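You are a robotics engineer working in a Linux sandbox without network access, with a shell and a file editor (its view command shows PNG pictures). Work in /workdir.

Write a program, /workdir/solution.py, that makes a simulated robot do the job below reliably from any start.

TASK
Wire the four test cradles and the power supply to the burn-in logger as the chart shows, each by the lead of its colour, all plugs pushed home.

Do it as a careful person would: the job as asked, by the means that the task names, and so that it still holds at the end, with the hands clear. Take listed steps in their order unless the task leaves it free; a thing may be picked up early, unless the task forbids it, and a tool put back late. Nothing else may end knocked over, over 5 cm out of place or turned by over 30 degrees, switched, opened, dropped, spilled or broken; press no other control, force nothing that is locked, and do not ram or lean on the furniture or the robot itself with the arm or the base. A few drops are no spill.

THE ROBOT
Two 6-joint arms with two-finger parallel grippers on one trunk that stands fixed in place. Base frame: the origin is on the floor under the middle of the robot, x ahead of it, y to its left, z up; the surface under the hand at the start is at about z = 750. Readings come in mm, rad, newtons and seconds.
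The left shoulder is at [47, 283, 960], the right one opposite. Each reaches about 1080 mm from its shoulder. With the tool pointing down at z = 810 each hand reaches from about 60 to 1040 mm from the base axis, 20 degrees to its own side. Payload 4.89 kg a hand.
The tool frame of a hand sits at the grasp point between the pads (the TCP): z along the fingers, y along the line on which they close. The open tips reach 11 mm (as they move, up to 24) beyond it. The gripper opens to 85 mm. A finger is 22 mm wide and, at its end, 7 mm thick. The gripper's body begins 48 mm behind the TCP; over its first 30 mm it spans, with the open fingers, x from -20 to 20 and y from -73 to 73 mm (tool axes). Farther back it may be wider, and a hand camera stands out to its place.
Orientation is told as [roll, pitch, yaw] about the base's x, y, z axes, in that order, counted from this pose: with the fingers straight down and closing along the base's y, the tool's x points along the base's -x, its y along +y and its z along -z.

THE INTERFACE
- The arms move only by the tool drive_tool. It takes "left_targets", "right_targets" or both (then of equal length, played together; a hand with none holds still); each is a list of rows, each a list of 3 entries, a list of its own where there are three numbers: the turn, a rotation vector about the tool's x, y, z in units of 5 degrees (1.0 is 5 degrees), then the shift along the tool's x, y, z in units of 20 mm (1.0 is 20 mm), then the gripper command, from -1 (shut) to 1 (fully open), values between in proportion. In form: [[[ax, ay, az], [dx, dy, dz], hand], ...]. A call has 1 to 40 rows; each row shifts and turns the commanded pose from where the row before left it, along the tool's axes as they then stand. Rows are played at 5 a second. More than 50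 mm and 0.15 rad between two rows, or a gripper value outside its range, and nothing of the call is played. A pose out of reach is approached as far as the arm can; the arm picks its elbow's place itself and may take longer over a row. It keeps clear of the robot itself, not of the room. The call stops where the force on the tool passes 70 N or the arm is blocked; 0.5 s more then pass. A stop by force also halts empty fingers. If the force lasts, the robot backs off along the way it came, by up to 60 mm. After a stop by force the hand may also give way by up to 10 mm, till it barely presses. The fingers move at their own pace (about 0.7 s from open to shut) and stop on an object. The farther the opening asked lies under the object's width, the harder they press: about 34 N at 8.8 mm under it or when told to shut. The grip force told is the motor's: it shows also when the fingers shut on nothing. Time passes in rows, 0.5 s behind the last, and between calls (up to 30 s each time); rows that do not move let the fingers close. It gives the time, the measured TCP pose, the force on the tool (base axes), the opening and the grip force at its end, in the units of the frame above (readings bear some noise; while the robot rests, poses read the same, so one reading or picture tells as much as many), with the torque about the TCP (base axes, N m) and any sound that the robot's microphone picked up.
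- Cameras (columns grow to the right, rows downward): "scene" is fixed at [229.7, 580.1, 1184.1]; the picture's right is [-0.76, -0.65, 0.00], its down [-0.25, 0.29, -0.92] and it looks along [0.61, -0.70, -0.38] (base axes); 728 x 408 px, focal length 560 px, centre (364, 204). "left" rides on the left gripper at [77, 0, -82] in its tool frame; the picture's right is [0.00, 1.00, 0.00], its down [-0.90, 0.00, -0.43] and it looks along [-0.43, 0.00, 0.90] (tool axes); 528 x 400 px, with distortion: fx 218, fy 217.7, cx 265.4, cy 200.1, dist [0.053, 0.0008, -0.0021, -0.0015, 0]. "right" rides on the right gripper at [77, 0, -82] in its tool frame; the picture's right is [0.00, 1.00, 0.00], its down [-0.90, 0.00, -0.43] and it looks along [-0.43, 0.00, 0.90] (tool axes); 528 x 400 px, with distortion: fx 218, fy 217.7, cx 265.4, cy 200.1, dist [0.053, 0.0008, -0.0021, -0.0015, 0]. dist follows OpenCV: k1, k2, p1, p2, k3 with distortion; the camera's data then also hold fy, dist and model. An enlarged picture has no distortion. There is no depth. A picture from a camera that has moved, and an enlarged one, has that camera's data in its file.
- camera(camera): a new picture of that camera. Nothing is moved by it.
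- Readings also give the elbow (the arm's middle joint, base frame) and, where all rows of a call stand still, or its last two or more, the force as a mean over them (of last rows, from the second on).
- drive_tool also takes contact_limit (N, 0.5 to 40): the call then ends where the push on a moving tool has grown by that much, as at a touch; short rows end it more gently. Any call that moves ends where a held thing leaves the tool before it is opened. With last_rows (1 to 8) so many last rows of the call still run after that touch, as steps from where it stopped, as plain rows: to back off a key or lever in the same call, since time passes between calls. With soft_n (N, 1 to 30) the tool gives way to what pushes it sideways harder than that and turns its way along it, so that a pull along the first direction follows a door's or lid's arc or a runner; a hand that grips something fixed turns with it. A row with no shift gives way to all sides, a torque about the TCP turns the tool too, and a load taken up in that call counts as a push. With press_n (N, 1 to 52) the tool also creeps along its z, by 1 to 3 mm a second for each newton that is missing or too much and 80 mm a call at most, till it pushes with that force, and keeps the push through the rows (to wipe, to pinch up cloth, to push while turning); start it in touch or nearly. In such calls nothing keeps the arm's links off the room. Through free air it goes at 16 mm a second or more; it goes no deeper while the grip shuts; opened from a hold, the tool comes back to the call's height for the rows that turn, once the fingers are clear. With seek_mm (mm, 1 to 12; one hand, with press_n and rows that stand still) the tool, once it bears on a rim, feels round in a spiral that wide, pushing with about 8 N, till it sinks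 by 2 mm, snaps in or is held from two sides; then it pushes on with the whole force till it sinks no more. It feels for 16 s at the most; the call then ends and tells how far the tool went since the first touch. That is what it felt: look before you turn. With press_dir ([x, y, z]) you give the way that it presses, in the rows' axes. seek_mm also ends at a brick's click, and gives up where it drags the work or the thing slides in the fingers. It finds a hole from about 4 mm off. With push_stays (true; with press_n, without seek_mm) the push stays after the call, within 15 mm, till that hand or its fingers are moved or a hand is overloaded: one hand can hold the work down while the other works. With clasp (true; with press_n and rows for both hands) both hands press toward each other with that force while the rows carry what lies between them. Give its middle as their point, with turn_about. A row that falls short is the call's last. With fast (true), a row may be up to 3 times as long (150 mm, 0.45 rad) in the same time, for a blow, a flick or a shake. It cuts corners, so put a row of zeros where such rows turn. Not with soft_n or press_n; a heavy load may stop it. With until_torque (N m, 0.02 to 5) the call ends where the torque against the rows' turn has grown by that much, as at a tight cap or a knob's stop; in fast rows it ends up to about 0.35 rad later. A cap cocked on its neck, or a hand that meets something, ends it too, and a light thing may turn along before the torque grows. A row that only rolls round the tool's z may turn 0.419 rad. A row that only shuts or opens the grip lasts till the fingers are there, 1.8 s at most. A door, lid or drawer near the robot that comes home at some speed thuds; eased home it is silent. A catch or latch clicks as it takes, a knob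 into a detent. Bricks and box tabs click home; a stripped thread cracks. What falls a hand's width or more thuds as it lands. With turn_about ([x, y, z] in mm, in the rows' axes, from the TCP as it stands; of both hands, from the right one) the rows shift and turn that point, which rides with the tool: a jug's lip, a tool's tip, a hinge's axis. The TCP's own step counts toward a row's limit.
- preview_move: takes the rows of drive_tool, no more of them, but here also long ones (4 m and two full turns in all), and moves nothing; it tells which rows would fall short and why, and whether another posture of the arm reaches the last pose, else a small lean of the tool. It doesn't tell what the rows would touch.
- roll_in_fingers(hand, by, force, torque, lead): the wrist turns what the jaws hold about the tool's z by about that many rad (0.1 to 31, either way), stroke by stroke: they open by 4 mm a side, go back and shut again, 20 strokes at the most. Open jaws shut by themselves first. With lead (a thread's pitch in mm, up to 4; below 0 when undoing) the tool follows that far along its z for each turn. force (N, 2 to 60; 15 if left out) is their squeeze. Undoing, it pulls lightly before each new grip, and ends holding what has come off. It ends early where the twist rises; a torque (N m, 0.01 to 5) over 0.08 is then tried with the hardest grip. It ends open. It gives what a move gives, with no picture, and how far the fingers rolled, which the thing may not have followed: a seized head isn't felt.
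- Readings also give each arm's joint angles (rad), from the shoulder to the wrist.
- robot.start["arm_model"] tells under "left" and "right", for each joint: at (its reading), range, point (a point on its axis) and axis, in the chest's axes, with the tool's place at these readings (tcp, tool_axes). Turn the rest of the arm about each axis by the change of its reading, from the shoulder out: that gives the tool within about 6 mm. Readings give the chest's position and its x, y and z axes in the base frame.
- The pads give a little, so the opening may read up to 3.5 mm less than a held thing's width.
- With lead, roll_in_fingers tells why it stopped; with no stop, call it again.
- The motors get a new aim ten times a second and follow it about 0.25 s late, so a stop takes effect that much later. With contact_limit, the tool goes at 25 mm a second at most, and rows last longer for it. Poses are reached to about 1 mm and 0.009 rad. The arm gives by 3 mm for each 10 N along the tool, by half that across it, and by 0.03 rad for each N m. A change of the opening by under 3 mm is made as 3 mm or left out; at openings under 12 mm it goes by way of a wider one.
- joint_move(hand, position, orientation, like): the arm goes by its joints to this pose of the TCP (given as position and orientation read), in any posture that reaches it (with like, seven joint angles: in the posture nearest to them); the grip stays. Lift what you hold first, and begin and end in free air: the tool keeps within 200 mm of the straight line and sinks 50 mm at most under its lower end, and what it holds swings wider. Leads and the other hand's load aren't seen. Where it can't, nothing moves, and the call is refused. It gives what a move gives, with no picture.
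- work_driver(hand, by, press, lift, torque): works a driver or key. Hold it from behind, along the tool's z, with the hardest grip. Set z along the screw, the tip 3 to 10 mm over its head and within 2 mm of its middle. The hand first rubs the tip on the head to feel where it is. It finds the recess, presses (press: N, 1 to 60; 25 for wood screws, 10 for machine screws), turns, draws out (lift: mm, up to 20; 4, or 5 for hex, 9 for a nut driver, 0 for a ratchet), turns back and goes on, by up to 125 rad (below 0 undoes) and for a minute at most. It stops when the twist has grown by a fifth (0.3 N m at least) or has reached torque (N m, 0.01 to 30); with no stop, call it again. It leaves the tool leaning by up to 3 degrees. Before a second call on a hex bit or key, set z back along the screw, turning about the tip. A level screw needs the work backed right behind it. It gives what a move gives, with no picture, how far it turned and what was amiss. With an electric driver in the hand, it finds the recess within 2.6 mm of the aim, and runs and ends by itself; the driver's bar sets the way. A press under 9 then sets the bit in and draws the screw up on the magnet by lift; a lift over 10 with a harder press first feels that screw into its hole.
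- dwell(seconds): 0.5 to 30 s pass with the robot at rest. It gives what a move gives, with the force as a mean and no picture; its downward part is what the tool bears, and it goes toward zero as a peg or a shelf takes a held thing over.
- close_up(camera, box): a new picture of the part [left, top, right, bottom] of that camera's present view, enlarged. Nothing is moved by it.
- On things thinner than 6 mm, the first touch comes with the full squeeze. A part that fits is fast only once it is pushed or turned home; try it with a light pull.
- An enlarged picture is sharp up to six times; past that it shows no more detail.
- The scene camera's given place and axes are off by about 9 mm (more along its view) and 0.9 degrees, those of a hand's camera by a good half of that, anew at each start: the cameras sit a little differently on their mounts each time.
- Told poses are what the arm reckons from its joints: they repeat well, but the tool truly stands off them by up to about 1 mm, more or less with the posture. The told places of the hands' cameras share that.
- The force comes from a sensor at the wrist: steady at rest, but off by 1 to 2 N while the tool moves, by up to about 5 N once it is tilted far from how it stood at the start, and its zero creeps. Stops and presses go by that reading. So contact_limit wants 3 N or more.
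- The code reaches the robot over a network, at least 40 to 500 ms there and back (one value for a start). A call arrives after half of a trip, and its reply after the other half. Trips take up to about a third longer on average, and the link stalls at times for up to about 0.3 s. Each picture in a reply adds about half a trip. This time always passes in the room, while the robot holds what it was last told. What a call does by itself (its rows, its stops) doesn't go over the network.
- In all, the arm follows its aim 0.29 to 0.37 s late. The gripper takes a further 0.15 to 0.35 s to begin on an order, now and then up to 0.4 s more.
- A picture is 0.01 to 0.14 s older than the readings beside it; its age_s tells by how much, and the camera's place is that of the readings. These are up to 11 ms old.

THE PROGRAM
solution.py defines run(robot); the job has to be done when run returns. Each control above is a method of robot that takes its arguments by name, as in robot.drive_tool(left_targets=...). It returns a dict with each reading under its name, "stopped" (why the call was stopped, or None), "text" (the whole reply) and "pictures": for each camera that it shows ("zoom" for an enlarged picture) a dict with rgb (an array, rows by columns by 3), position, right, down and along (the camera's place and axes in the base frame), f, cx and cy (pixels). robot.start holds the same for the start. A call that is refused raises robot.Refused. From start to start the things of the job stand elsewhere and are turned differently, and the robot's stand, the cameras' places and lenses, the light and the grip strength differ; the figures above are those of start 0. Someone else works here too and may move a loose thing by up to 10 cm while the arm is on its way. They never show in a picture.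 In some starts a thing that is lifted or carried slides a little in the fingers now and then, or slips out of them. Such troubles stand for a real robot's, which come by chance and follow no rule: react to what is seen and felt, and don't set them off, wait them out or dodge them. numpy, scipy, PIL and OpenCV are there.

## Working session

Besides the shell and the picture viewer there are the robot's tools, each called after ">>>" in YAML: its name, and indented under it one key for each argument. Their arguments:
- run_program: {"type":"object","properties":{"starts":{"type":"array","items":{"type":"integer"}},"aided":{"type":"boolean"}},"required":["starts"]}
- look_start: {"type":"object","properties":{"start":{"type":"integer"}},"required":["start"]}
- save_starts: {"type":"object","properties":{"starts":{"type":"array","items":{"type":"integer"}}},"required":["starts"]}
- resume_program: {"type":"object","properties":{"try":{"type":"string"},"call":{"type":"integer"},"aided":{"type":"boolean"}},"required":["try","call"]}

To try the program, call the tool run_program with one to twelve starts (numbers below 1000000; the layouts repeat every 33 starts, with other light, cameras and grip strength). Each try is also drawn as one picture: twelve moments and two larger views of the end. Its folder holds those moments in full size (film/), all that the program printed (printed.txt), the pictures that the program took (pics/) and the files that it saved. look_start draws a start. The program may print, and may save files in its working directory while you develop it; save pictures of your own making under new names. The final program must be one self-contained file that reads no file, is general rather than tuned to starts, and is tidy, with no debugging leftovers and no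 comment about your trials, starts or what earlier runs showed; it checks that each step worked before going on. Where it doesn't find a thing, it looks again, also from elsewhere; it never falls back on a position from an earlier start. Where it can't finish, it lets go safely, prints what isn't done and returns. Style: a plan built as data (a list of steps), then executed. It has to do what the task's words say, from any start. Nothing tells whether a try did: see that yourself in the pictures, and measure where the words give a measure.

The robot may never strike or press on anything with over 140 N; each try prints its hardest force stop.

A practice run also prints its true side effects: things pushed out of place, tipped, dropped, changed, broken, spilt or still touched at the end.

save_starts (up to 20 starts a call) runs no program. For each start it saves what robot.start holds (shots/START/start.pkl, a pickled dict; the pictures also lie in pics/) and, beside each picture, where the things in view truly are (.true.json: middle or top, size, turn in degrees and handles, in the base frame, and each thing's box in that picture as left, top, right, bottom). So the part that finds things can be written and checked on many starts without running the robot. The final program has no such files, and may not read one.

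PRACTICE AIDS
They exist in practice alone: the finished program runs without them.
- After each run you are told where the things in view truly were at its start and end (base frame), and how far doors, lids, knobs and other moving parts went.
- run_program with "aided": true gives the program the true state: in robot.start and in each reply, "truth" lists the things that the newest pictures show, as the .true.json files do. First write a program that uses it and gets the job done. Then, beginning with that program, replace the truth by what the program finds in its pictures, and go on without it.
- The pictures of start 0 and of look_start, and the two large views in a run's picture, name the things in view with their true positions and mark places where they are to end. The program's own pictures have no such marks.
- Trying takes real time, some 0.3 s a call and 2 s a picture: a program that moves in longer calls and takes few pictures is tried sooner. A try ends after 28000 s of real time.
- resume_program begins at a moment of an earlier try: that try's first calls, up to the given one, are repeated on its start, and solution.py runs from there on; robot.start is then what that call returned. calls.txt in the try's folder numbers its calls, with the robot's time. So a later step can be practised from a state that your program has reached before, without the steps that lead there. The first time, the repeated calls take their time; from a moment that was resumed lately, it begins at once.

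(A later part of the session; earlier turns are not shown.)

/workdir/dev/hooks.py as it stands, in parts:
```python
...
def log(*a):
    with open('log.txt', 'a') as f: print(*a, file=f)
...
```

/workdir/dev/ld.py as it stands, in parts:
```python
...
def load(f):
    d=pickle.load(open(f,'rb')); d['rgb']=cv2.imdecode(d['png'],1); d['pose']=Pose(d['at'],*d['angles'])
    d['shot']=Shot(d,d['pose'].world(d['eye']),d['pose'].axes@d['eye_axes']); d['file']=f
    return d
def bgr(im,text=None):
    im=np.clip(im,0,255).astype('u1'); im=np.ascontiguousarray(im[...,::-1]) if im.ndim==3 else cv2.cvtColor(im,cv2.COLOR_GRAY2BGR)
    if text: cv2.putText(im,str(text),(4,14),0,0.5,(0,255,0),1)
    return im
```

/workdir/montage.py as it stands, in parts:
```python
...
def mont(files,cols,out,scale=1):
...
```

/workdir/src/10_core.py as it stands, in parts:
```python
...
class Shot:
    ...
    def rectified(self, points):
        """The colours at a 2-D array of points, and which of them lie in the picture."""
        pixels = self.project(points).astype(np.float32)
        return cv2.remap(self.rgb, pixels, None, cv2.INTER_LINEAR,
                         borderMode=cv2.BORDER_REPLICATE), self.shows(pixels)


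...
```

```bash
cd /workdir && cat src/20_calib.py dev/hooks.py dev/ld.py dev/d1.py montage.py tr.py
```

```text
# ------------------------------------------------------------------------------- camera calibration

# Edges of a finger pad: both ends as (x, y beyond the inner face, z behind the tip), the way out of
# the pad's face, and whether the picture grows brighter (1), darker (-1) or either (0) that way.
PAD_EDGES = [
    ((11.0, 1.47, 5.0), (11.0, 1.47, 34.0), (0, -1, 0), -1),
    ((11.0, 6.53, 12.0), (11.0, 6.53, 28.0), (0, 1, 0), -1),
    ((11.0, 2.5, 37.19), (11.0, 5.5, 37.19), (0, 0, -1), -1),
    ((11.0, 1.0, 3.15), (11.0, 5.5, 3.15), (0, 0, 1), 0),
    ((5.0, -0.15, 0.0), (-5.0, -0.15, 0.0), (0, 0, 1), 1),
    ((-10.65, -0.15, 6.0), (-10.65, -0.15, 33.0), (-1, 0, 0), 1),
]


class PadOutline:
    """Points along the edges of both pads, to be matched with one picture of them."""

    def __init__(self, picture, gap):
        self.shot = Shot(picture, CAMERA_EYE, CAMERA_AXES)
        self.grey = gaussian_filter(self.shot.rgb.mean(2), 1.0)
        rows = []
        for side, (first, last, out, sign) in itertools.product((1, -1), PAD_EDGES):
            mirror = np.array([1, side, 1])
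            ends = (np.array([first, last]) * [1, 1, -1] + [0, gap / 2, finger_length(gap)]) * mirror
            rows += [(*point, *(ends[1] - ends[0]) / 20, *out * mirror, sign)
                     for point in np.linspace(*ends, 12)]
        self.points, self.along, self.out, self.sign = np.split(np.array(rows), [3, 6, 9], 1)

    def pixels(self, mount, points):
        self.shot.eye, self.shot.axes = mounted(mount)
        return self.shot.project(points)

    def normals(self, mount):
        at = self.pixels(mount, self.points)
        normal = (self.pixels(mount, self.points + self.along) - at)[:, ::-1] * [1, -1]
        normal /= np.linalg.norm(normal, axis=1, keepdims=True)
        outward = self.pixels(mount, self.points + self.out) - at
        return at, normal * np.sign((normal * outward).sum(1, keepdims=True))

    def contrast(self, shifts):
        """How well the outline lies on edges of the picture for each shift of the camera."""
        _, normal = self.normals(np.zeros(6))
        light = np.log(self.grey + 10)
        slope = np.dstack([gaussian_filter(light, 2.0, order=order) for order in ((0, 1), (1, 0))])
        at = self.pixels(np.zeros(6), self.points - shifts[:, None]).astype(np.float32)
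        rise = (cv2.remap(slope, at, None, cv2.INTER_LINEAR) * normal).sum(2)
        sign = self.sign.ravel()
        return np.clip(np.where(sign == 0, abs(rise), rise * sign), -0.05, 0.06).sum(1)

    def match(self, mount, reach):
        """Find the edge next to each point; gives the distances to them as a function of the mount."""
        at, normal = self.normals(mount)
        offsets = np.arange(-reach - 1, reach + 1.01, 0.5)
        line = at[:, None] + normal[:, None] * offsets[:, None]
        profile = map_coordinates(self.grey, [line[..., 1], line[..., 0]], order=1, mode="nearest")
        rise = profile[:, 2:] - profile[:, :-2]
        rise = np.where(self.sign == 0, abs(rise), rise * self.sign)
        best = 1 + rise[:, 1:-1].argmax(1)
        before, peak, after = (rise[np.arange(len(at)), best + k] for k in (-1, 0, 1))
        fine = np.clip(0.5 * (before - after) / np.minimum(before - 2 * peak + after, -1e-6), -1, 1)
        edge = at + normal * (offsets[best + 1] + 0.5 * fine)[:, None]
        found = (peak > 2.5) & self.shot.shows(at)
        return lambda trial: ((self.pixels(trial, self.points) - edge) * normal).sum(1)[found]


def mounted(mount):
    """The camera's place and axes in the tool frame for a shift (mm) and a turn (degrees)."""
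    return CAMERA_EYE + mount[:3], CAMERA_AXES @ Rotation.from_rotvec(mount[3:], degrees=True).as_matrix()


def fit_mount(outlines):
    """The camera's mount that fits the pads best, and the share of their points that it explains."""
    across = np.arange(-11.0, 11.1)
    shifts = np.array(list(itertools.product(across, across, np.arange(-24.0, 24.1, 2.0)))) @ CAMERA_AXES.T
    mount = np.append(shifts[sum(outline.contrast(shifts) for outline in outlines).argmax()], np.zeros(3))
    for reach in (7, 4, 2.5):
        matches = [outline.match(mount, reach) for outline in outlines]
        fit = least_squares(lambda trial: np.concatenate([match(trial) for match in matches]),
                            mount, loss="cauchy", f_scale=0.5, max_nfev=15)
        mount = fit.x
    return mount, (abs(fit.fun) < 0.7).sum() / sum(len(outline.points) for outline in outlines)


def calibrate_cameras(rig):
    """Find how each camera sits on its hand, with the fingers held against a plain background."""
    waiting = list(rig.hands)
    for x, y, pitch in ((450, 350, 22), (430, 420, 32), (520, 300, 5), (480, 450, 15)):
        outlines = {hand: [] for hand in waiting}
        for gap, box in ((FULL_GAP, (75, 170, 455, 400)), (45.0, (135, 185, 395, 380))):
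            for hand in waiting:
                hand.asked_gap = gap
            rig.move({hand: [Pose([x, hand.side * y, 1020], pitch=pitch)] for hand in waiting})
            rig.drive({hand: hand.still(4) for hand in waiting})
            for hand in waiting:
                outlines[hand].append(PadOutline(hand.picture(box), hand.gap))
        for hand, views in outlines.items():
            mount, share = fit_mount(views)
            if share > 0.6 and np.linalg.norm(mount[3:]) < 2.5:
                hand.eye, hand.eye_axes = mounted(mount)
                waiting.remove(hand)
        if not waiting:
            return
    raise Trouble("the hand cameras could not be calibrated")



# ===== development hooks =====
import pickle, time, sys, traceback
np.set_printoptions(precision=2, suppress=True, linewidth=170)
T0 = time.time(); CALLS = [0]; TAG = ['']
def log(*a):
    with open('log.txt', 'a') as f: print(*a, file=f)
_call = Rig.call
def call(self, control, **k):
    r = _call(self, control, **k); CALLS[0] += 1
    if control == 'drive_tool':
        for h in SIDES:
            if h + '_targets' in k:
                log('  #%d %.1f' % (CALLS[0], r['clock']), h[0], len(k[h + '_targets']), r[h + '_position'], np.degrees(r[h + '_orientation']).round(1), 'F', r[h + '_wrist_force'], 'gap', r[h + '_finger_gap'], r[h + '_grasp_force'], {a: b for a, b in k.items() if 'targets' not in a and a != 'press_dir'} or '', (r['stopped'] or '')[:75], [l[:150] for l in r['text'].split('\n') if not l.startswith(('left_', 'right_', 'chest', 'clock', 'stopped', 'left joints', 'right joints'))] or '')
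    elif 'heard' in r['text']: log('  #%d' % CALLS[0], control, [l for l in r['text'].split('\n') if 'heard' in l])
    return r
Rig.call = call
_picture = Hand.picture
def picture(self, box):
    p = _picture(self, box); f = sys._getframe(1)
    while f.f_code.co_name in ('look', 'picture', '<listcomp>'): f = f.f_back
    name = 'p%03d_%s_%s' % (CALLS[0], TAG[0] or f.f_code.co_name, self.name[0])
    pose = self.pose
    d = dict(f=p['f'], cx=p['cx'], cy=p['cy'], png=cv2.imencode('.png', p['rgb'])[1], eye=self.eye, eye_axes=self.eye_axes, at=pose.at, angles=pose.angles, gap=self.gap, hand=self.name, truth=self.rig.reading.get('truth'))
    pickle.dump(d, open(name + '.pk', 'wb')); log('  pic', name)
    return p
Hand.picture = picture
def traced(name, show=lambda r: r):
    f = globals()[name]
    def g(*a, **k):
        t = time.process_time(); r = f(*a, **k); log('>', name, show(r), '(%.1fs)' % (time.process_time() - t)); return r
    globals()[name] = g
traced('fit_mount')
import glob,pickle,sys,os
sys.path.insert(0,'/workdir')
exec(''.join(open(f).read() for f in sorted(glob.glob('/workdir/src/*.py'))))
from montage import mont
np.set_printoptions(precision=2, suppress=True, linewidth=170)
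def load(f):
    d=pickle.load(open(f,'rb')); d['rgb']=cv2.imdecode(d['png'],1); d['pose']=Pose(d['at'],*d['angles'])
    d['shot']=Shot(d,d['pose'].world(d['eye']),d['pose'].axes@d['eye_axes']); d['file']=f
    return d
def bgr(im,text=None):
    im=np.clip(im,0,255).astype('u1'); im=np.ascontiguousarray(im[...,::-1]) if im.ndim==3 else cv2.cvtColor(im,cv2.COLOR_GRAY2BGR)
    if text: cv2.putText(im,str(text),(4,14),0,0.5,(0,255,0),1)
    return im
def run(robot):
    rig = Rig(robot); T = {}
    def note():
        for t in (rig.reading['truth']['things'] if isinstance(rig.reading['truth'], dict) else rig.reading['truth']):
            if 'plug' in t['name']: T[t['name'] + ('L' if t['centre'][1] > -60 else 'R') * ('round' in t['name'])] = t
    note()
    calibrate_cameras(rig)
    L, R = rig.hands
    for h in rig.hands: h.asked_gap = 85
    rig.move({h: [Pose([700, h.side * 230 - 40, 1090])] for h in rig.hands})
    for h in rig.hands:
        TAG[0] = 'wide'; h.picture([0, 0, 528, 400]); note()
        TAG[0] = 'survey'; h.picture([105, 0, 425, 240]); note()
    face = 905 if max(t['centre'][0] for t in T.values()) > 845 else 855
    for k, y in enumerate((170, 300)):
        rig.move({h: [Pose([face - 120, h.side * y - 40, 880 + 30 * k], pitch=-35 + 15 * k)] for h in rig.hands})
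        for h in rig.hands: TAG[0] = 'row'; h.picture([40, 0, 490, 260])
    rig.move({R: [Pose([face - 170, -90, 1000], pitch=-65)], L: [Pose([600, 450, 1050])]})
    TAG[0] = 'chart'; R.picture([105, 0, 425, 240])
    for h in rig.hands:
        rig.move({rig.other(h): [Pose([600, -h.side * 480, 1050])]})
        for n, t in sorted(T.items(), key=lambda a: a[1]['centre'][0]):
            c = np.array(t['centre'])
            if (c[1] > -60) != (h is L): continue
            pose = Pose.putting(h.eye, np.array([min(c[0], face - 45), c[1], 750 + 200]), yaw=90 * h.side)
            h.move(pose); log(h.spare_reach(pose), rig.reading[h.name + '_joint angles'])
            TAG[0] = 'close_' + n.replace(' ', '-'); h.look([[c[0] + a, c[1] + b, 750] for a in (-70, 70) for b in (-55, 55)])
    pickle.dump(T, open('truth.pickle', 'wb'))
    log('real', time.time() - T0)
import sys,cv2,numpy as np
def mont(files,cols,out,scale=1):
    ims=[cv2.imread(f) if isinstance(f,str) else f for f in files]
    if scale!=1: ims=[cv2.resize(i,None,fx=scale,fy=scale,interpolation=cv2.INTER_CUBIC if scale>1 else cv2.INTER_AREA) for i in ims]
    h=max(i.shape[0] for i in ims);w=max(i.shape[1] for i in ims)
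    rows=(len(ims)+cols-1)//cols
    M=np.zeros((rows*h,cols*w,3),np.uint8)
    for k,i in enumerate(ims):
        if i.ndim==2: i=cv2.cvtColor(i,cv2.COLOR_GRAY2BGR)
        M[k//cols*h:k//cols*h+i.shape[0],k%cols*w:k%cols*w+i.shape[1]]=i
    cv2.imwrite(out,M)
if __name__=='__main__':
    mont(sys.argv[4:],int(sys.argv[2]),sys.argv[1],float(sys.argv[3]))
import json,pickle,numpy as np
def things(s):
    out=[]
    for c in ('scene','left','right'):
        for t in json.load(open(f'shots/{s}/pics/000_{c}.true.json'))['things']:
            if not any(o['name']==t['name'] and o['centre']==t['centre'] for o in out): out.append(t)
    return out
if __name__=='__main__':
  names=set()
  for s in range(33):
    T=things(s); st=pickle.load(open(f'shots/{s}/start.pkl','rb'))
    names|={t['name'] for t in T}
    print(s,[int(v) for v in st['left_position']],[int(v) for v in st['right_position']],int(st['chest position'][2]),[t['centre'] for t in T if 'wheel' in t['name']])
    print('   ',' '.join(f"{t['name'].split()[0][0]}{t['name'].split()[1][:3]}({t['centre'][0]:.0f},{t['centre'][1]:.0f},{t['yaw']:.0f})"+('' if t['centre'][2]==754 else f"z{t['centre'][2]:.0f}") for t in T if 'plug' in t['name']))
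  print(names)
```

```bash
cd /workdir && nproc && free -g && for d in runs/011_*; do echo $d; grep -E "fit_mount|real" $d/log.txt | cut -c1-170; done; ls runs/011_start101; grep -A1 -B0 -E "^-?[0-9]+\.[0-9]+ " runs/011_start101/log.txt | head -30
```

```text
2
               total        used        free      shared  buff/cache   available
Mem:               3           0           3           0           0           3
Swap:              0           0           0
runs/011_start101
> fit_mount (array([ 2.92,  1.15, -5.43,  0.  , -0.44,  0.06]), np.float64(0.9375)) (0.3s)
> fit_mount (array([ 0.04, -1.21, -6.82,  0.48,  0.18,  0.09]), np.float64(0.9444444444444444)) (0.3s)
real 47.68957495689392
runs/011_start103
> fit_mount (array([-0.01, -0.85,  3.49,  0.81,  0.42,  0.05]), np.float64(0.9236111111111112)) (0.4s)
> fit_mount (array([ 1.9 ,  2.31, -4.8 , -0.2 ,  0.29, -0.68]), np.float64(0.9236111111111112)) (0.3s)
real 46.01552939414978
runs/011_start105
> fit_mount (array([  2.2 ,  -6.89, -11.18,   0.22,   0.08,   0.72]), np.float64(0.8645833333333334)) (0.3s)
> fit_mount (array([ 1.71,  0.61,  3.06,  0.21, -0.15, -0.64]), np.float64(0.9305555555555556)) (0.3s)
real 46.203935384750366
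runs/011_start110
> fit_mount (array([-4.21,  2.55, -3.29,  0.52,  0.06, -0.17]), np.float64(0.8784722222222222)) (0.3s)
> fit_mount (array([-3.29, -2.3 ,  2.81,  0.03,  0.04,  0.31]), np.float64(0.8854166666666666)) (0.3s)
real 56.11654329299927
runs/011_start113
> fit_mount (array([-1.53, -0.18,  1.82,  0.46, -0.08,  0.36]), np.float64(0.9270833333333334)) (0.4s)
> fit_mount (array([ 0.41, -2.49,  1.93,  0.15,  0.16, -0.48]), np.float64(0.9375)) (0.3s)
real 47.385072469711304
runs/011_start115
> fit_mount (array([ 4.25,  2.76, -1.66,  0.76, -0.01,  0.25]), np.float64(0.9548611111111112)) (0.3s)
> fit_mount (array([ 0.47,  2.09, -0.76,  0.07,  0.28,  0.52]), np.float64(0.9097222222222222)) (0.3s)
real 45.92785310745239
runs/011_start120
> fit_mount (array([-1.65, -2.97, -5.4 ,  1.05,  0.19, -0.08]), np.float64(0.9375)) (0.4s)
> fit_mount (array([ 1.37,  5.14,  6.67, -0.03, -0.25,  0.09]), np.float64(0.8368055555555556)) (0.3s)
real 51.27303123474121
runs/011_start125
> fit_mount (array([ 1.01, -1.07, -2.54,  0.43, -0.03,  0.28]), np.float64(0.9375)) (0.4s)
> fit_mount (array([-4.55,  1.47, -0.77,  0.13, -0.01, -0.48]), np.float64(0.8888888888888888)) (0.3s)
real 48.429529428482056
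runs/011_start131
> fit_mount (array([-2.45,  3.53, -0.4 ,  0.32,  0.47,  0.5 ]), np.float64(0.8611111111111112)) (0.3s)
> fit_mount (array([-0.8 ,  0.4 , -1.04,  1.17, -0.21,  0.42]), np.float64(0.8680555555555556)) (0.3s)
real 57.06176400184631
runs/011_start142
> fit_mount (array([-4.51, -2.57,  0.22,  0.64,  0.66, -0.  ]), np.float64(0.9166666666666666)) (0.3s)
> fit_mount (array([ 8.5 ,  1.86, -8.57,  0.23,  0.23, -0.43]), np.float64(0.9131944444444444)) (0.3s)
real 54.66508173942566
runs/011_start155
> fit_mount (array([11.29, -7.36, -7.18,  0.24, -0.45, -0.32]), np.float64(0.9340277777777778)) (0.4s)
> fit_mount (array([-0.02, -2.89,  7.06, -0.33,  0.58, -0.27]), np.float64(0.9097222222222222)) (0.3s)
real 47.1592013835907
runs/011_start26
> fit_mount (array([ 2.9 , -1.19, -2.62,  0.61,  0.27, -0.2 ]), np.float64(0.8506944444444444)) (0.5s)
> fit_mount (array([-1.03,  0.32,  7.09,  0.2 ,  0.42,  0.32]), np.float64(0.90625)) (0.3s)
real 47.99907922744751
calls.txt
film
film.png
log.txt
p003_calibrate_cameras_l.pk
p004_calibrate_cameras_r.pk
p007_calibrate_cameras_l.pk
p008_calibrate_cameras_r.pk
p010_wide_l.pk
p011_survey_l.pk
p012_wide_r.pk
p013_survey_r.pk
p015_row_l.pk
p016_row_r.pk
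p018_row_l.pk
p019_row_r.pk
p021_chart_r.pk
p024_close_wide-white-plug_l.pk
p026_close_wide-yellow-plug_l.pk
p028_close_round-black-plugL_l.pk
p030_close_narrow-blue-plug_l.pk
p032_close_narrow-red-plug_l.pk
p035_close_narrow-white-plug_r.pk
p037_close_narrow-yellow-plug_r.pk
p039_close_wide-blue-plug_r.pk
p041_close_round-black-plugR_r.pk
p043_close_wide-red-plug_r.pk
pics
printed.txt
solution.py
truth.pickle
260.480314905869 [0.03, 0.531, 0.0, 1.642, 2.169, 1.574, 1.606]
  pic p024_close_wide-white-plug_l
--
192.6938502658037 [0.276, 0.67, 0.0, 1.401, 2.068, 1.574, 1.85]
  pic p026_close_wide-yellow-plug_l
--
191.8369220291421 [-0.052, 0.674, 0.0, 1.396, 2.066, 1.571, 1.522]
  pic p028_close_round-black-plugL_l
--
172.31415911115653 [-0.129, 0.712, 0.0, 1.328, 2.04, 1.564, 1.436]
  pic p030_close_narrow-blue-plug_l
--
104.659057758377 [0.211, 0.876, 0.0, 1.028, 1.902, 1.571, 1.778]
  pic p032_close_narrow-red-plug_l
--
314.1022739655211 [-0.073, 0.426, 0.0, 1.817, 2.241, 1.573, 1.501]
  pic p035_close_narrow-white-plug_r
--
276.5748614873878 [-0.34, 0.499, 0.0, 1.696, 2.194, 1.569, 1.234]
  pic p037_close_narrow-yellow-plug_r
--
201.3531915842177 [0.101, 0.654, 0.0, 1.435, 2.089, 1.571, 1.676]
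  pic p039_close_wide-blue-plug_r
--
168.75534160317773 [0.021, 0.726, 0.0, 1.307, 2.032, 1.571, 1.595]
  pic p041_close_round-black-plugR_r
--
164.66899968747452 [-0.257, 0.733, 0.0, 1.292, 2.023, 1.569, 1.318]
  pic p043_close_wide-red-plug_r
```

View /workdir/start0/pics/000_scene.png

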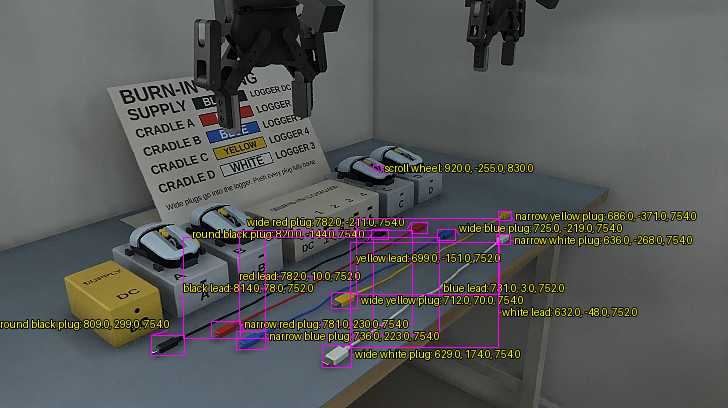

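```bash
cd /workdir && cat > dev/v1.py <<'E'
exec(open('/workdir/dev/ld.py').read())
fs=sys.argv[4:]
ims=[]
for f in fs:
    d=load(f); ims.append(bgr(d['rgb'],f.split('start')[-1]))
print([i.shape for i in ims][:4], d['f'])
mont(ims,int(sys.argv[2]),sys.argv[1],float(sys.argv[3]))
E
python dev/v1.py v/a.png 2 1 runs/011_start101/p01[0-3]*.pk; python dev/v1.py v/b.png 2 1 runs/011_start101/p01[5-9]*.pk runs/011_start101/p021*
```

```text
[(399, 528, 3), (399, 528, 3), (399, 528, 3), (399, 528, 3)] 369.9
[(399, 528, 3), (399, 528, 3), (399, 528, 3), (399, 528, 3)] 369.9
```

View /workdir/v/a.png

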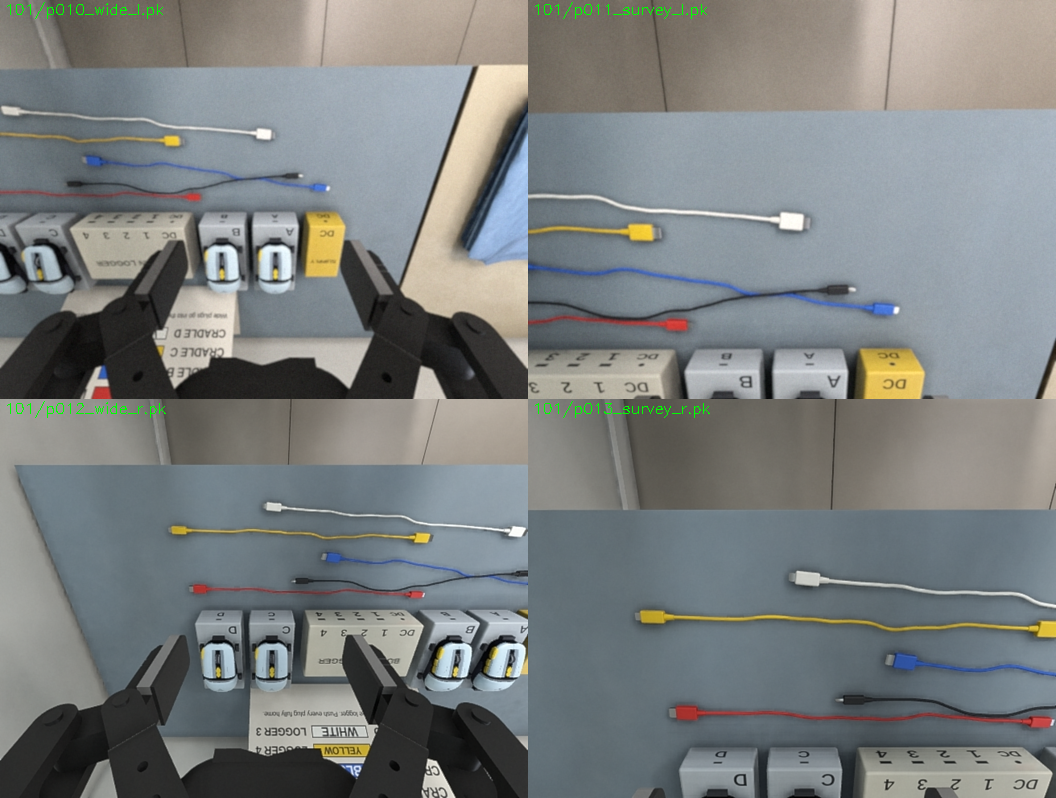

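View /workdir/v/b.png

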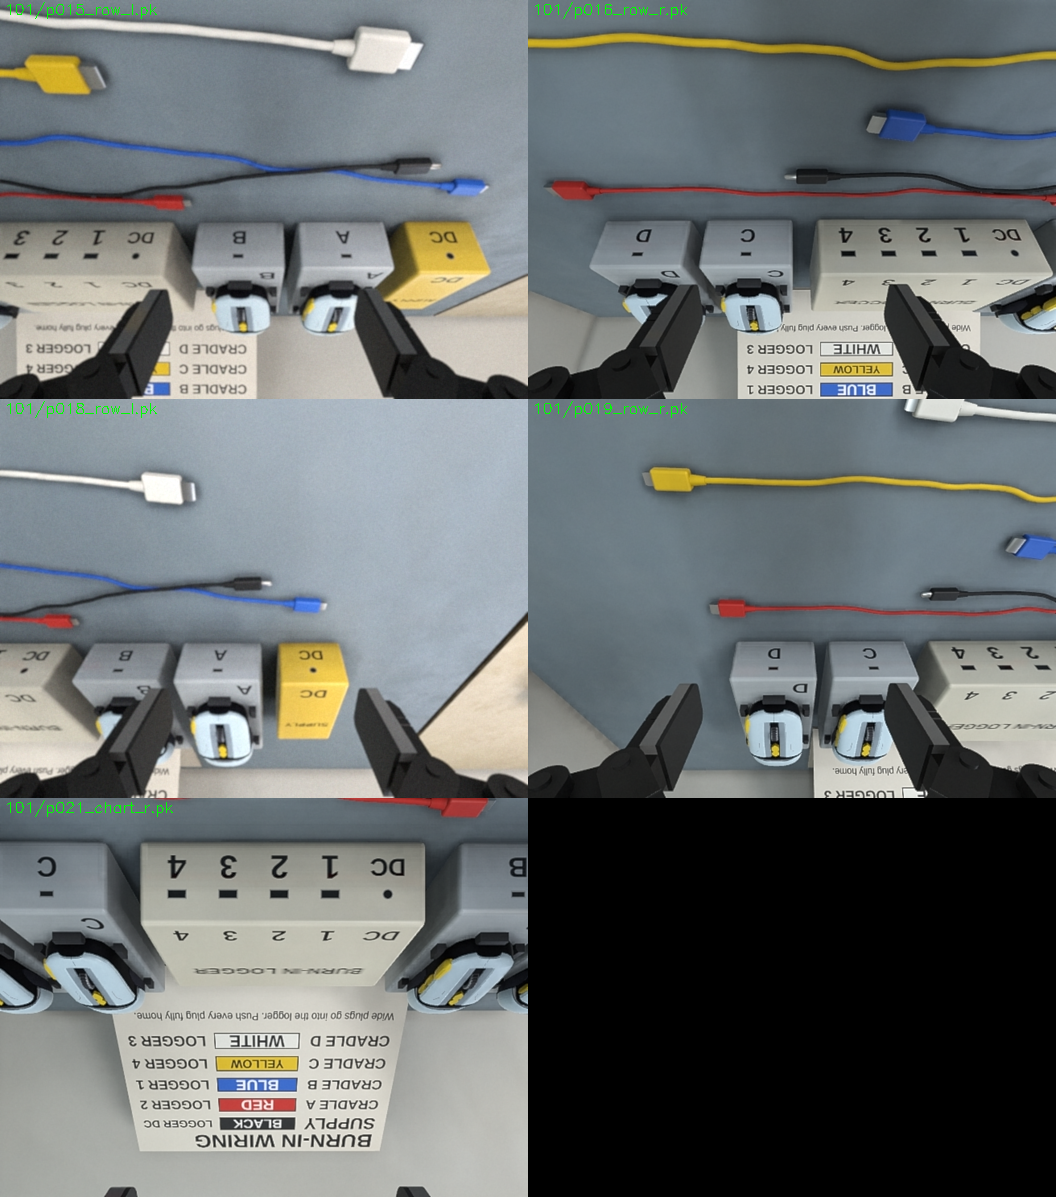

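```bash
cd /workdir && python dev/v1.py v/a.png 4 0.6 runs/011_start{101,26}/p*close*.pk; python dev/v1.py v/b.png 4 0.6 runs/011_start*/p*survey*.pk
```

```text
[(399, 528, 3), (399, 528, 3), (399, 528, 3), (399, 528, 3)] 569.8
[(399, 528, 3), (399, 528, 3), (399, 528, 3), (399, 528, 3)] 369.9
```

View /workdir/v/a.png

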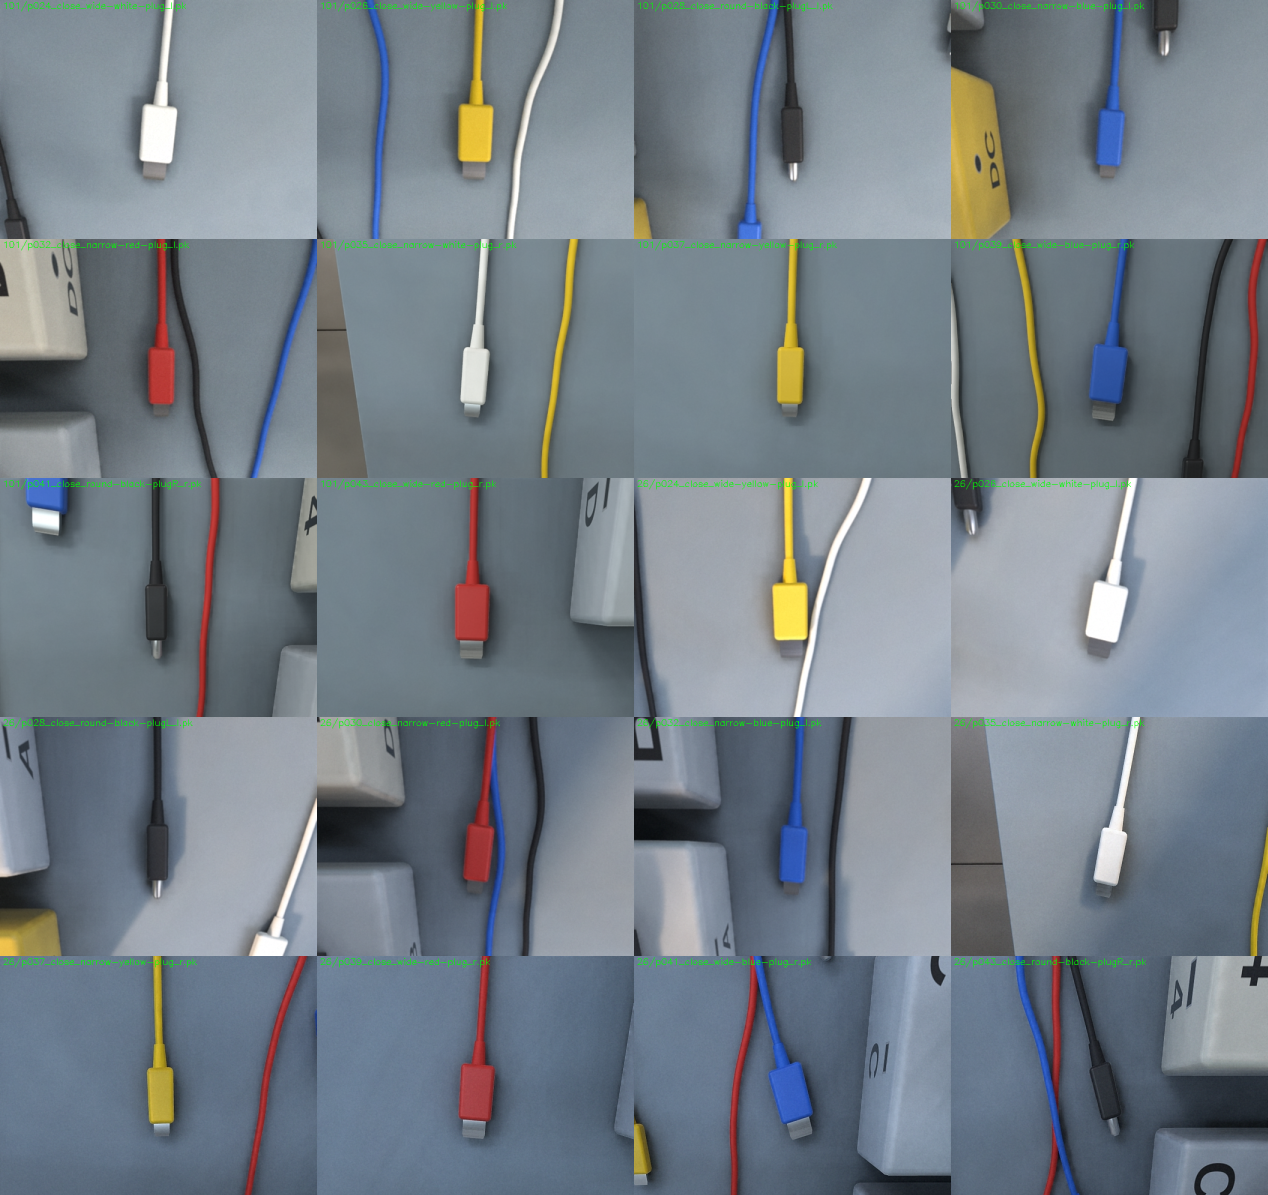

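View /workdir/v/b.png

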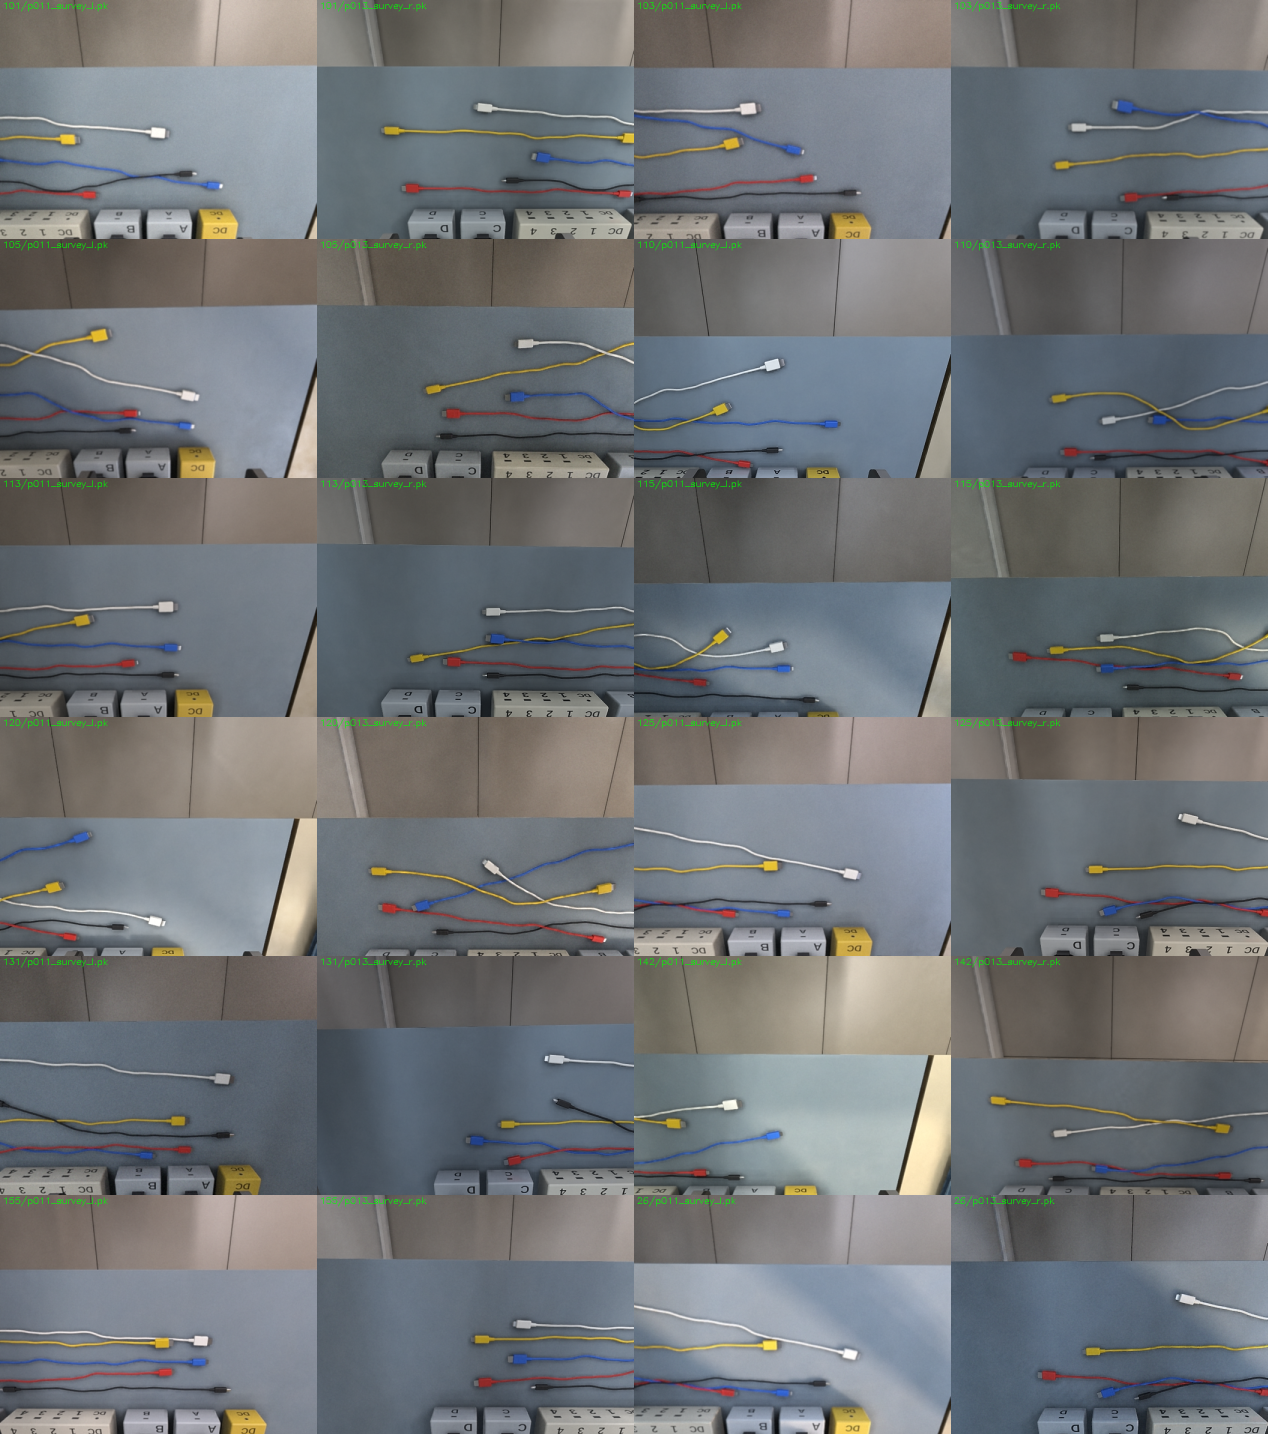

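```bash
cd /workdir && cat pk.py; ls runs/005_start0 runs/008_start0 runs/009_start0 runs/010_start0 | grep -v -E "^(pics|film|calls|solution|printed)" | tr '\n' ' '; cat dev/f1.py | head -60
```

```text
import sys,pickle,cv2
from montage import mont
ims=[]
for f in sys.argv[3:]:
    im=cv2.cvtColor(pickle.load(open(f,'rb'))['rgb'],cv2.COLOR_RGB2BGR); cv2.putText(im,f.split('/')[-1][:-4],(4,16),0,0.55,(0,255,0),1); ims.append(im)
mont(ims,int(sys.argv[1]),'v/a.png',float(sys.argv[2]))
runs/005_start0: log.txt p0.pkl p1.pkl p2.pkl p3.pkl p4.pkl s0.pkl s1.pkl  runs/008_start0: log.txt p1.pkl p2.pkl q04.pkl q08.pkl q12.pkl q21.pkl r0.pkl r1.pkl  runs/009_start0: g172.pkl log.txt w.pkl x.pkl  runs/010_start0: a0.pkl a1.pkl b0.pkl b1.pkl b2.pkl b3.pkl c0.pkl c1.pkl c2.pkl c3.pkl d0.pkl d1.pkl d2.pkl log.txt import sys,glob; sys.path.insert(0,'dev'); sys.path.insert(0,'.')
from base import *
from montage import mont
from scipy.optimize import least_squares
from scipy.ndimage import map_coordinates, gaussian_filter
np.set_printoptions(precision=3)
EYE=np.array([77.,0,-82.3]); a=math.asin(.43); AX=np.array([[0,1,0],[-math.cos(a),0,-math.sin(a)],[-math.sin(a),0,math.cos(a)]]).T
def proj(p,v,X):
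    q=(X-EYE-v[:3])@(AX@Rot.from_rotvec(v[3:6]/100).as_matrix())
    return p['f']*q[...,:2]/q[...,2:]+[p['cx'],p['cy']]
def tip(g,m): return 24.3-(m[7]-math.sqrt(m[7]**2-(g/2-m[8])**2))
# t1,t2,zb,e4,y0,xf,zb2,L,g0
M0=np.array([1.5,6.5,37.,0.,0.,-11,37.,57.15,4.9])
def model(g,m):
    T=tip(g,m); out=[]
    for s in (-1,1):
        y=g/2
        segs=[((11,y+m[0],T-5),(11,y+m[0],T-34),(0,-1,0),-1),
              ((11,y+m[1],T-10),(11,y+m[1],T-26),(0,1,0),-1),
              ((11,y+2.5,T-m[2]),(11,y+5.5,T-m[2]),(0,0,-1),-1),
              ((11,y+1,T-m[3]),(11,y+5.5,T-m[3]),(0,0,1),0),
              ((6,y+m[4],T),(-6,y+m[4],T),(0,0,1),1),
              ((m[5],y+m[4],T-6),(m[5],y+m[4],T-33),(-1,0,0),1)]
        for k,(A,B,o,pol) in enumerate(segs):
            if k>=4 and g<40: continue
            f=np.array([1,s,1]); A=np.array(A)*f; B=np.array(B)*f
            for t in np.linspace(0,1,10): out.append((*(A+t*(B-A)),*((B-A)/np.linalg.norm(B-A)),*(np.array(o)*f),pol,k))
    return np.array(out)
def normals(p,v,P):
    u=proj(p,v,P[:,:3]); t=proj(p,v,P[:,:3]+P[:,3:6])-u; n=np.c_[-t[:,1],t[:,0]]; n/=np.linalg.norm(n,axis=1)[:,None]
    o=proj(p,v,P[:,:3]+P[:,6:9])-u; n*=np.sign((n*o).sum(1))[:,None]
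    return u,n
def prep(p):
    g=np.log(cv2.cvtColor(p['rgb'],cv2.COLOR_RGB2GRAY).astype('f4')+10); p['g']=gaussian_filter(cv2.cvtColor(p['rgb'],cv2.COLOR_RGB2GRAY).astype('f4'),1.0)
    p['gx']=gaussian_filter(g,2,order=(0,1)); p['gy']=gaussian_filter(g,2,order=(1,0))
def score(p,v,P):
    u,n=normals(p,v,P); d=map_coordinates(p['gx'],u.T[::-1],order=1)*n[:,0]+map_coordinates(p['gy'],u.T[::-1],order=1)*n[:,1]
    return np.clip(np.where(P[:,9]==0,abs(d),d*P[:,9]),-.05,.06).sum()
def find(p,v,P,w):
    u,n=normals(p,v,P); s=np.arange(-w-1,w+1.01,.5)
    U=u[:,None]+n[:,None]*s[None,:,None]; I=map_coordinates(p['g'],[U[...,1],U[...,0]],order=1,mode='nearest')
    D=I[:,2:]-I[:,:-2]; D=np.where(P[:,9:10]==0,abs(D),D*P[:,9:10]); k=1+D[:,1:-1].argmax(1); i=np.arange(len(P))
    a,b,c=D[i,k-1],D[i,k],D[i,k+1]; d=s[k+1]+.5*np.clip(.5*(a-c)/np.minimum(a-2*b+c,-1e-6),-1,1)
    ok=(b>3)&(u[:,0]>5)&(u[:,0]<522)&(u[:,1]>5)&(u[:,1]<394)
    return u+n*d[:,None],n,ok
cams=[]
for s in (0,11,26):
  for h in ('left','right'):
    ps=[pickle.load(open(f'runs/007_start{s}/{h}_f{k}.pkl','rb')) for k in ('85c','85a','85b','50','20')]
    for p in ps: prep(p); p['gap']=p['readings'][h+'_finger_gap']
    P=model(85,M0); best=max(((score(ps[0],np.r_[AX@[x,y,z],0,0,0],P),x,y,z) for x in np.arange(-8,8.1,1) for y in np.arange(-8,8.1,1) for z in np.arange(-16,16.1,2)))
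    cams.append([s,h,ps,np.r_[AX@best[1:],0,0,0]]); print(s,h,best)
m=M0.copy()
for w in (8,5,3,2.5):
    obs=[[find(p,v,model(p['gap'],m),w) for p in ps] for s,h,ps,v in cams]
    def res(x):
        out=[(x[:9]-M0)*[.01,.01,.01,.01,.01,1,1,.1,.1]]
        for i,(s,h,ps,_) in enumerate(cams):
            v=x[9+6*i:15+6*i]
            for p,(u,n,ok) in zip(ps,obs[i]): out.append((((proj(p,v,model(p['gap'],x[:9])[:,:3])-u)*n).sum(1))[ok])
```

```bash
cd /workdir && python pk.py 3 0.8 runs/008_start0/{p2,q04,q08,q12,q21,r0}.pkl runs/010_start0/{a1,b0,b1}.pkl
```

```text
(no output)
```

View /workdir/v/a.png

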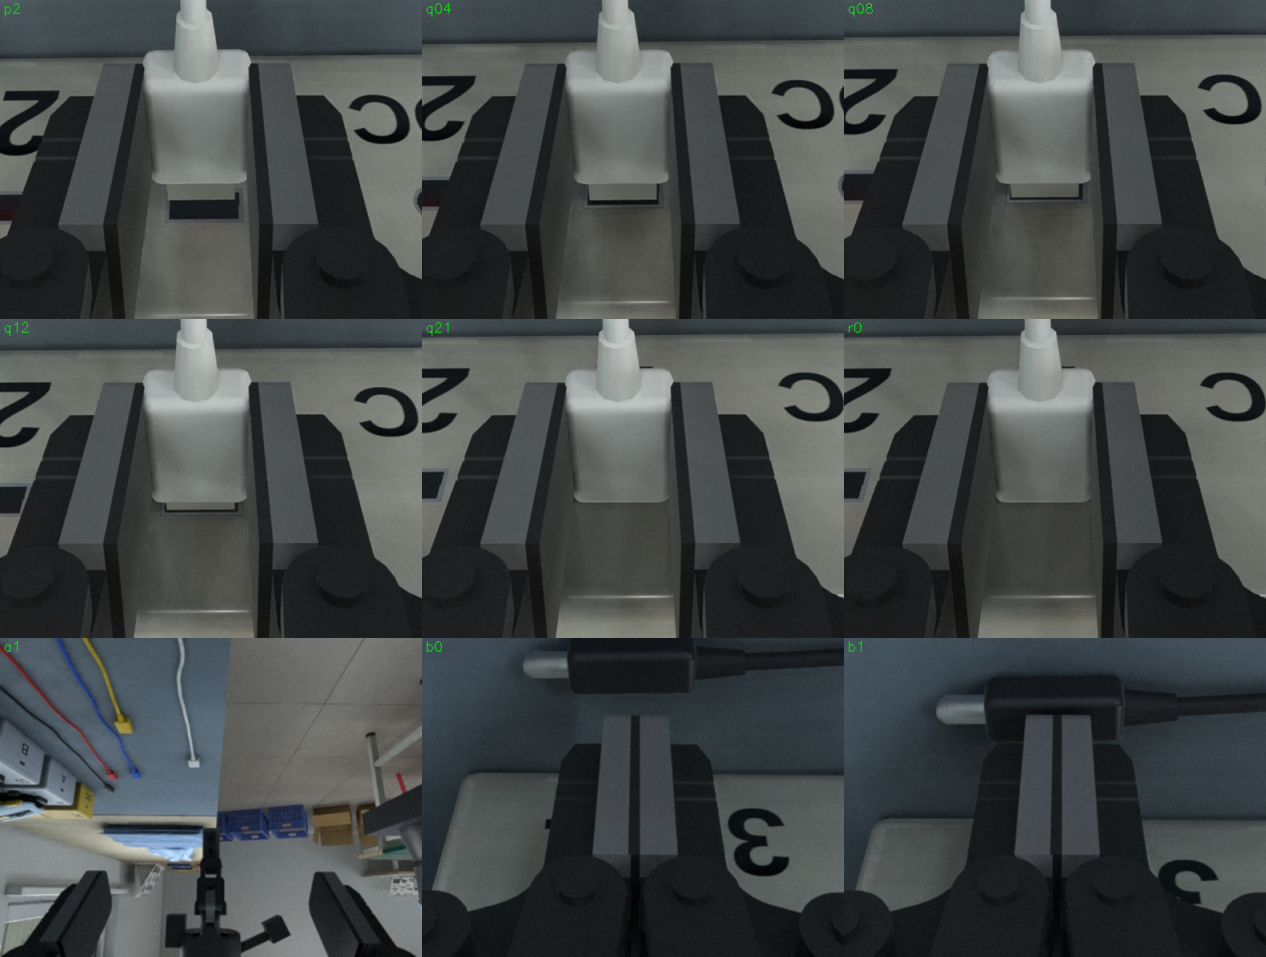

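```bash
cd /workdir && cat > dev/c1.py <<'E'
exec(open('/workdir/dev/ld.py').read())
rows=[]
for run in sorted(glob.glob('runs/011_*')):
    T=pickle.load(open(run+'/truth.pickle','rb'))
    face=905 if max(t['centre'][0] for t in T.values())>845 else 855
    for f in sorted(glob.glob(run+'/p*close*')+glob.glob(run+'/p*survey*')):
        d=load(f); s=d['shot']
        xs=np.arange(face-275,face-1,1.); ys=np.arange(-520,450,1.)
        P=np.dstack([*np.meshgrid(xs,ys,indexing='ij'),np.full((len(xs),len(ys)),756.)])
        im,ok=s.rectified(P)
        bg=cv2.medianBlur(im.astype('u1'),51).astype('f4')
        D=np.log(im+8)-np.log(bg+8)
        for n,t in T.items():
            i,j=int(t['centre'][0]-xs[0]),int(t['centre'][1]-ys[0])
            if 0<=i<len(xs) and ok[max(0,i-15):i+15,j-25:j+25].all():
                v=D[i-1:i+2,j-2:j+3].mean((0,1)); rows.append((n.split()[1],v.mean(),v[0]-v[1],v[1]-v[2],v[2]-v[0],*bg[i,j],f))
for c in ('red','yellow','blue','white','black'):
    A=np.array([r[1:8] for r in rows if r[0]==c]); print(c,len(A)); print(np.percentile(A,[0,3,50,97,100],axis=0))
E
python dev/c1.py; python -c "
import pickle;T=pickle.load(open('/workdir/runs/011_start101/truth.pickle','rb'));print(list(T.values())[:2])"
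```

```text
red 56
[[ -0.31   0.61   0.02  -1.33  66.    54.    61.  ]
 [ -0.3    0.79   0.06  -1.3   69.65  67.6   71.95]
 [ -0.21   1.06   0.12  -1.18  89.5   87.    93.5 ]
 [  0.     1.17   0.18  -0.89 115.   111.   125.35]
 [  0.11   1.18   0.22  -0.74 120.   114.   127.  ]]
yellow 50
[[ -0.08   0.12   0.89  -1.69  75.    81.    75.  ]
 [ -0.06   0.15   0.91  -1.65  76.47  81.47  77.47]
 [  0.07   0.25   1.19  -1.44  97.5  109.5  109.5 ]
 [  0.15   0.26   1.39  -1.09 145.37 152.31 146.19]
 [  0.18   0.27   1.46  -1.02 161.   167.   158.  ]]
blue 52
[[ -0.27  -0.58  -0.56   0.65  59.    68.    81.  ]
 [ -0.26  -0.56  -0.54   0.71  61.    69.53  83.06]
 [ -0.09  -0.44  -0.5    0.94  84.5   94.   112.5 ]
 [  0.06  -0.28  -0.4    1.08 126.17 137.23 151.94]
 [  0.08  -0.25  -0.4    1.14 145.   159.   172.  ]]
white 51
[[  0.41   0.04   0.03  -0.2   73.    83.    82.  ]
 [  0.43   0.05   0.05  -0.2   76.    85.    88.  ]
 [  0.55   0.09   0.08  -0.18 104.   112.   123.  ]
 [  0.63   0.1    0.1   -0.11 154.5  162.5  171.  ]
 [  0.65   0.11   0.1   -0.09 158.   165.   179.  ]]
black 51
[[ -0.89  -0.05   0.    -0.2   55.    63.    69.  ]
 [ -0.86   0.02   0.01  -0.17  57.    65.    70.5 ]
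 [ -0.63   0.06   0.03  -0.1   74.    80.    88.  ]
 [ -0.41   0.1    0.08  -0.04 115.5  125.5  140.  ]
 [ -0.33   0.11   0.12   0.04 123.   131.   148.  ]]
[{'name': 'round black plug', 'centre': [773.0, 244.0, 755.0], 'size': [11.0, 9.0, 46.0], 'yaw': 2.0, 'tilt': 90, 'foot_top_z': [750.0, 759.0]}, {'name': 'round black plug', 'centre': [788.0, -194.0, 754.0], 'size': [11.0, 9.0, 46.0], 'yaw': -180.0, 'tilt': 90, 'foot_top_z': [750.0, 759.0]}]
```

```bash
cd /workdir && cat > dev/c2.py <<'E'
exec(open('/workdir/dev/ld.py').read())
TINT={'red':(0.54,-0.52,-0.64),'yellow':(0.63,0.38,-0.81),'blue':(-0.55,-0.11,0.39),'white':(0.55,0.46,0.38),'black':(-0.52,-0.58,-0.61)}
def scores(im,px):
    small=cv2.resize(im,None,fx=1/(2*px),fy=1/(2*px),interpolation=cv2.INTER_AREA).astype('u1')
    bg=cv2.resize(cv2.medianBlur(small,25).astype('f4'),im.shape[1::-1])
    D=np.log(im+8)-np.log(bg+8)
    lum=D.mean(2); ch=D-lum[...,None]
    out={}
    for c,t in TINT.items():
        t=np.array(t); p=t-t.mean()
        if c in('white','black'):
            out[c]=np.clip(lum/t.mean(),0,1)*np.clip(1.6-np.linalg.norm(ch-p,axis=2)/0.13,0,1)
        else:
            a=ch@p/(p@p); cos=ch@p/np.linalg.norm(p)/(np.linalg.norm(ch,axis=2)+1e-6)
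            out[c]=np.clip(a/0.85,0,1)*np.clip((cos-0.8)/0.1,0,1)
    return out
SHOW={'red':(255,0,0),'yellow':(255,255,0),'blue':(0,80,255),'white':(255,255,255),'black':(0,255,0)}
ims=[]
for f in sys.argv[1:]:
    d=load(f); s=d['shot']; run=os.path.dirname(f)
    T=pickle.load(open(run+'/truth.pickle','rb'))
    face=905 if max(t['centre'][0] for t in T.values())>845 else 855
    c=s.eye+s.axes[:,2]*(756-s.eye[2])/s.axes[2,2]
    xs=np.arange(c[0]-55,min(c[0]+55,face-1),.5); ys=np.arange(c[1]-55,c[1]+55,.5)
    P=np.dstack([*np.meshgrid(xs,ys,indexing='ij'),np.full((len(xs),len(ys)),756.)])
    im,ok=s.rectified(P); S=scores(im,2)
    ims+=[bgr(im,f.split('start')[1][:9]),bgr(sum(S[c][...,None]*SHOW[c] for c in S))]
mont(ims,6,'v/a.png',1)
E
python dev/c2.py runs/011_start26/p0{24,28,30,32,43}* runs/011_start1{03,10,25,42,20}/p*close_round*
```

```text
(no output)
```

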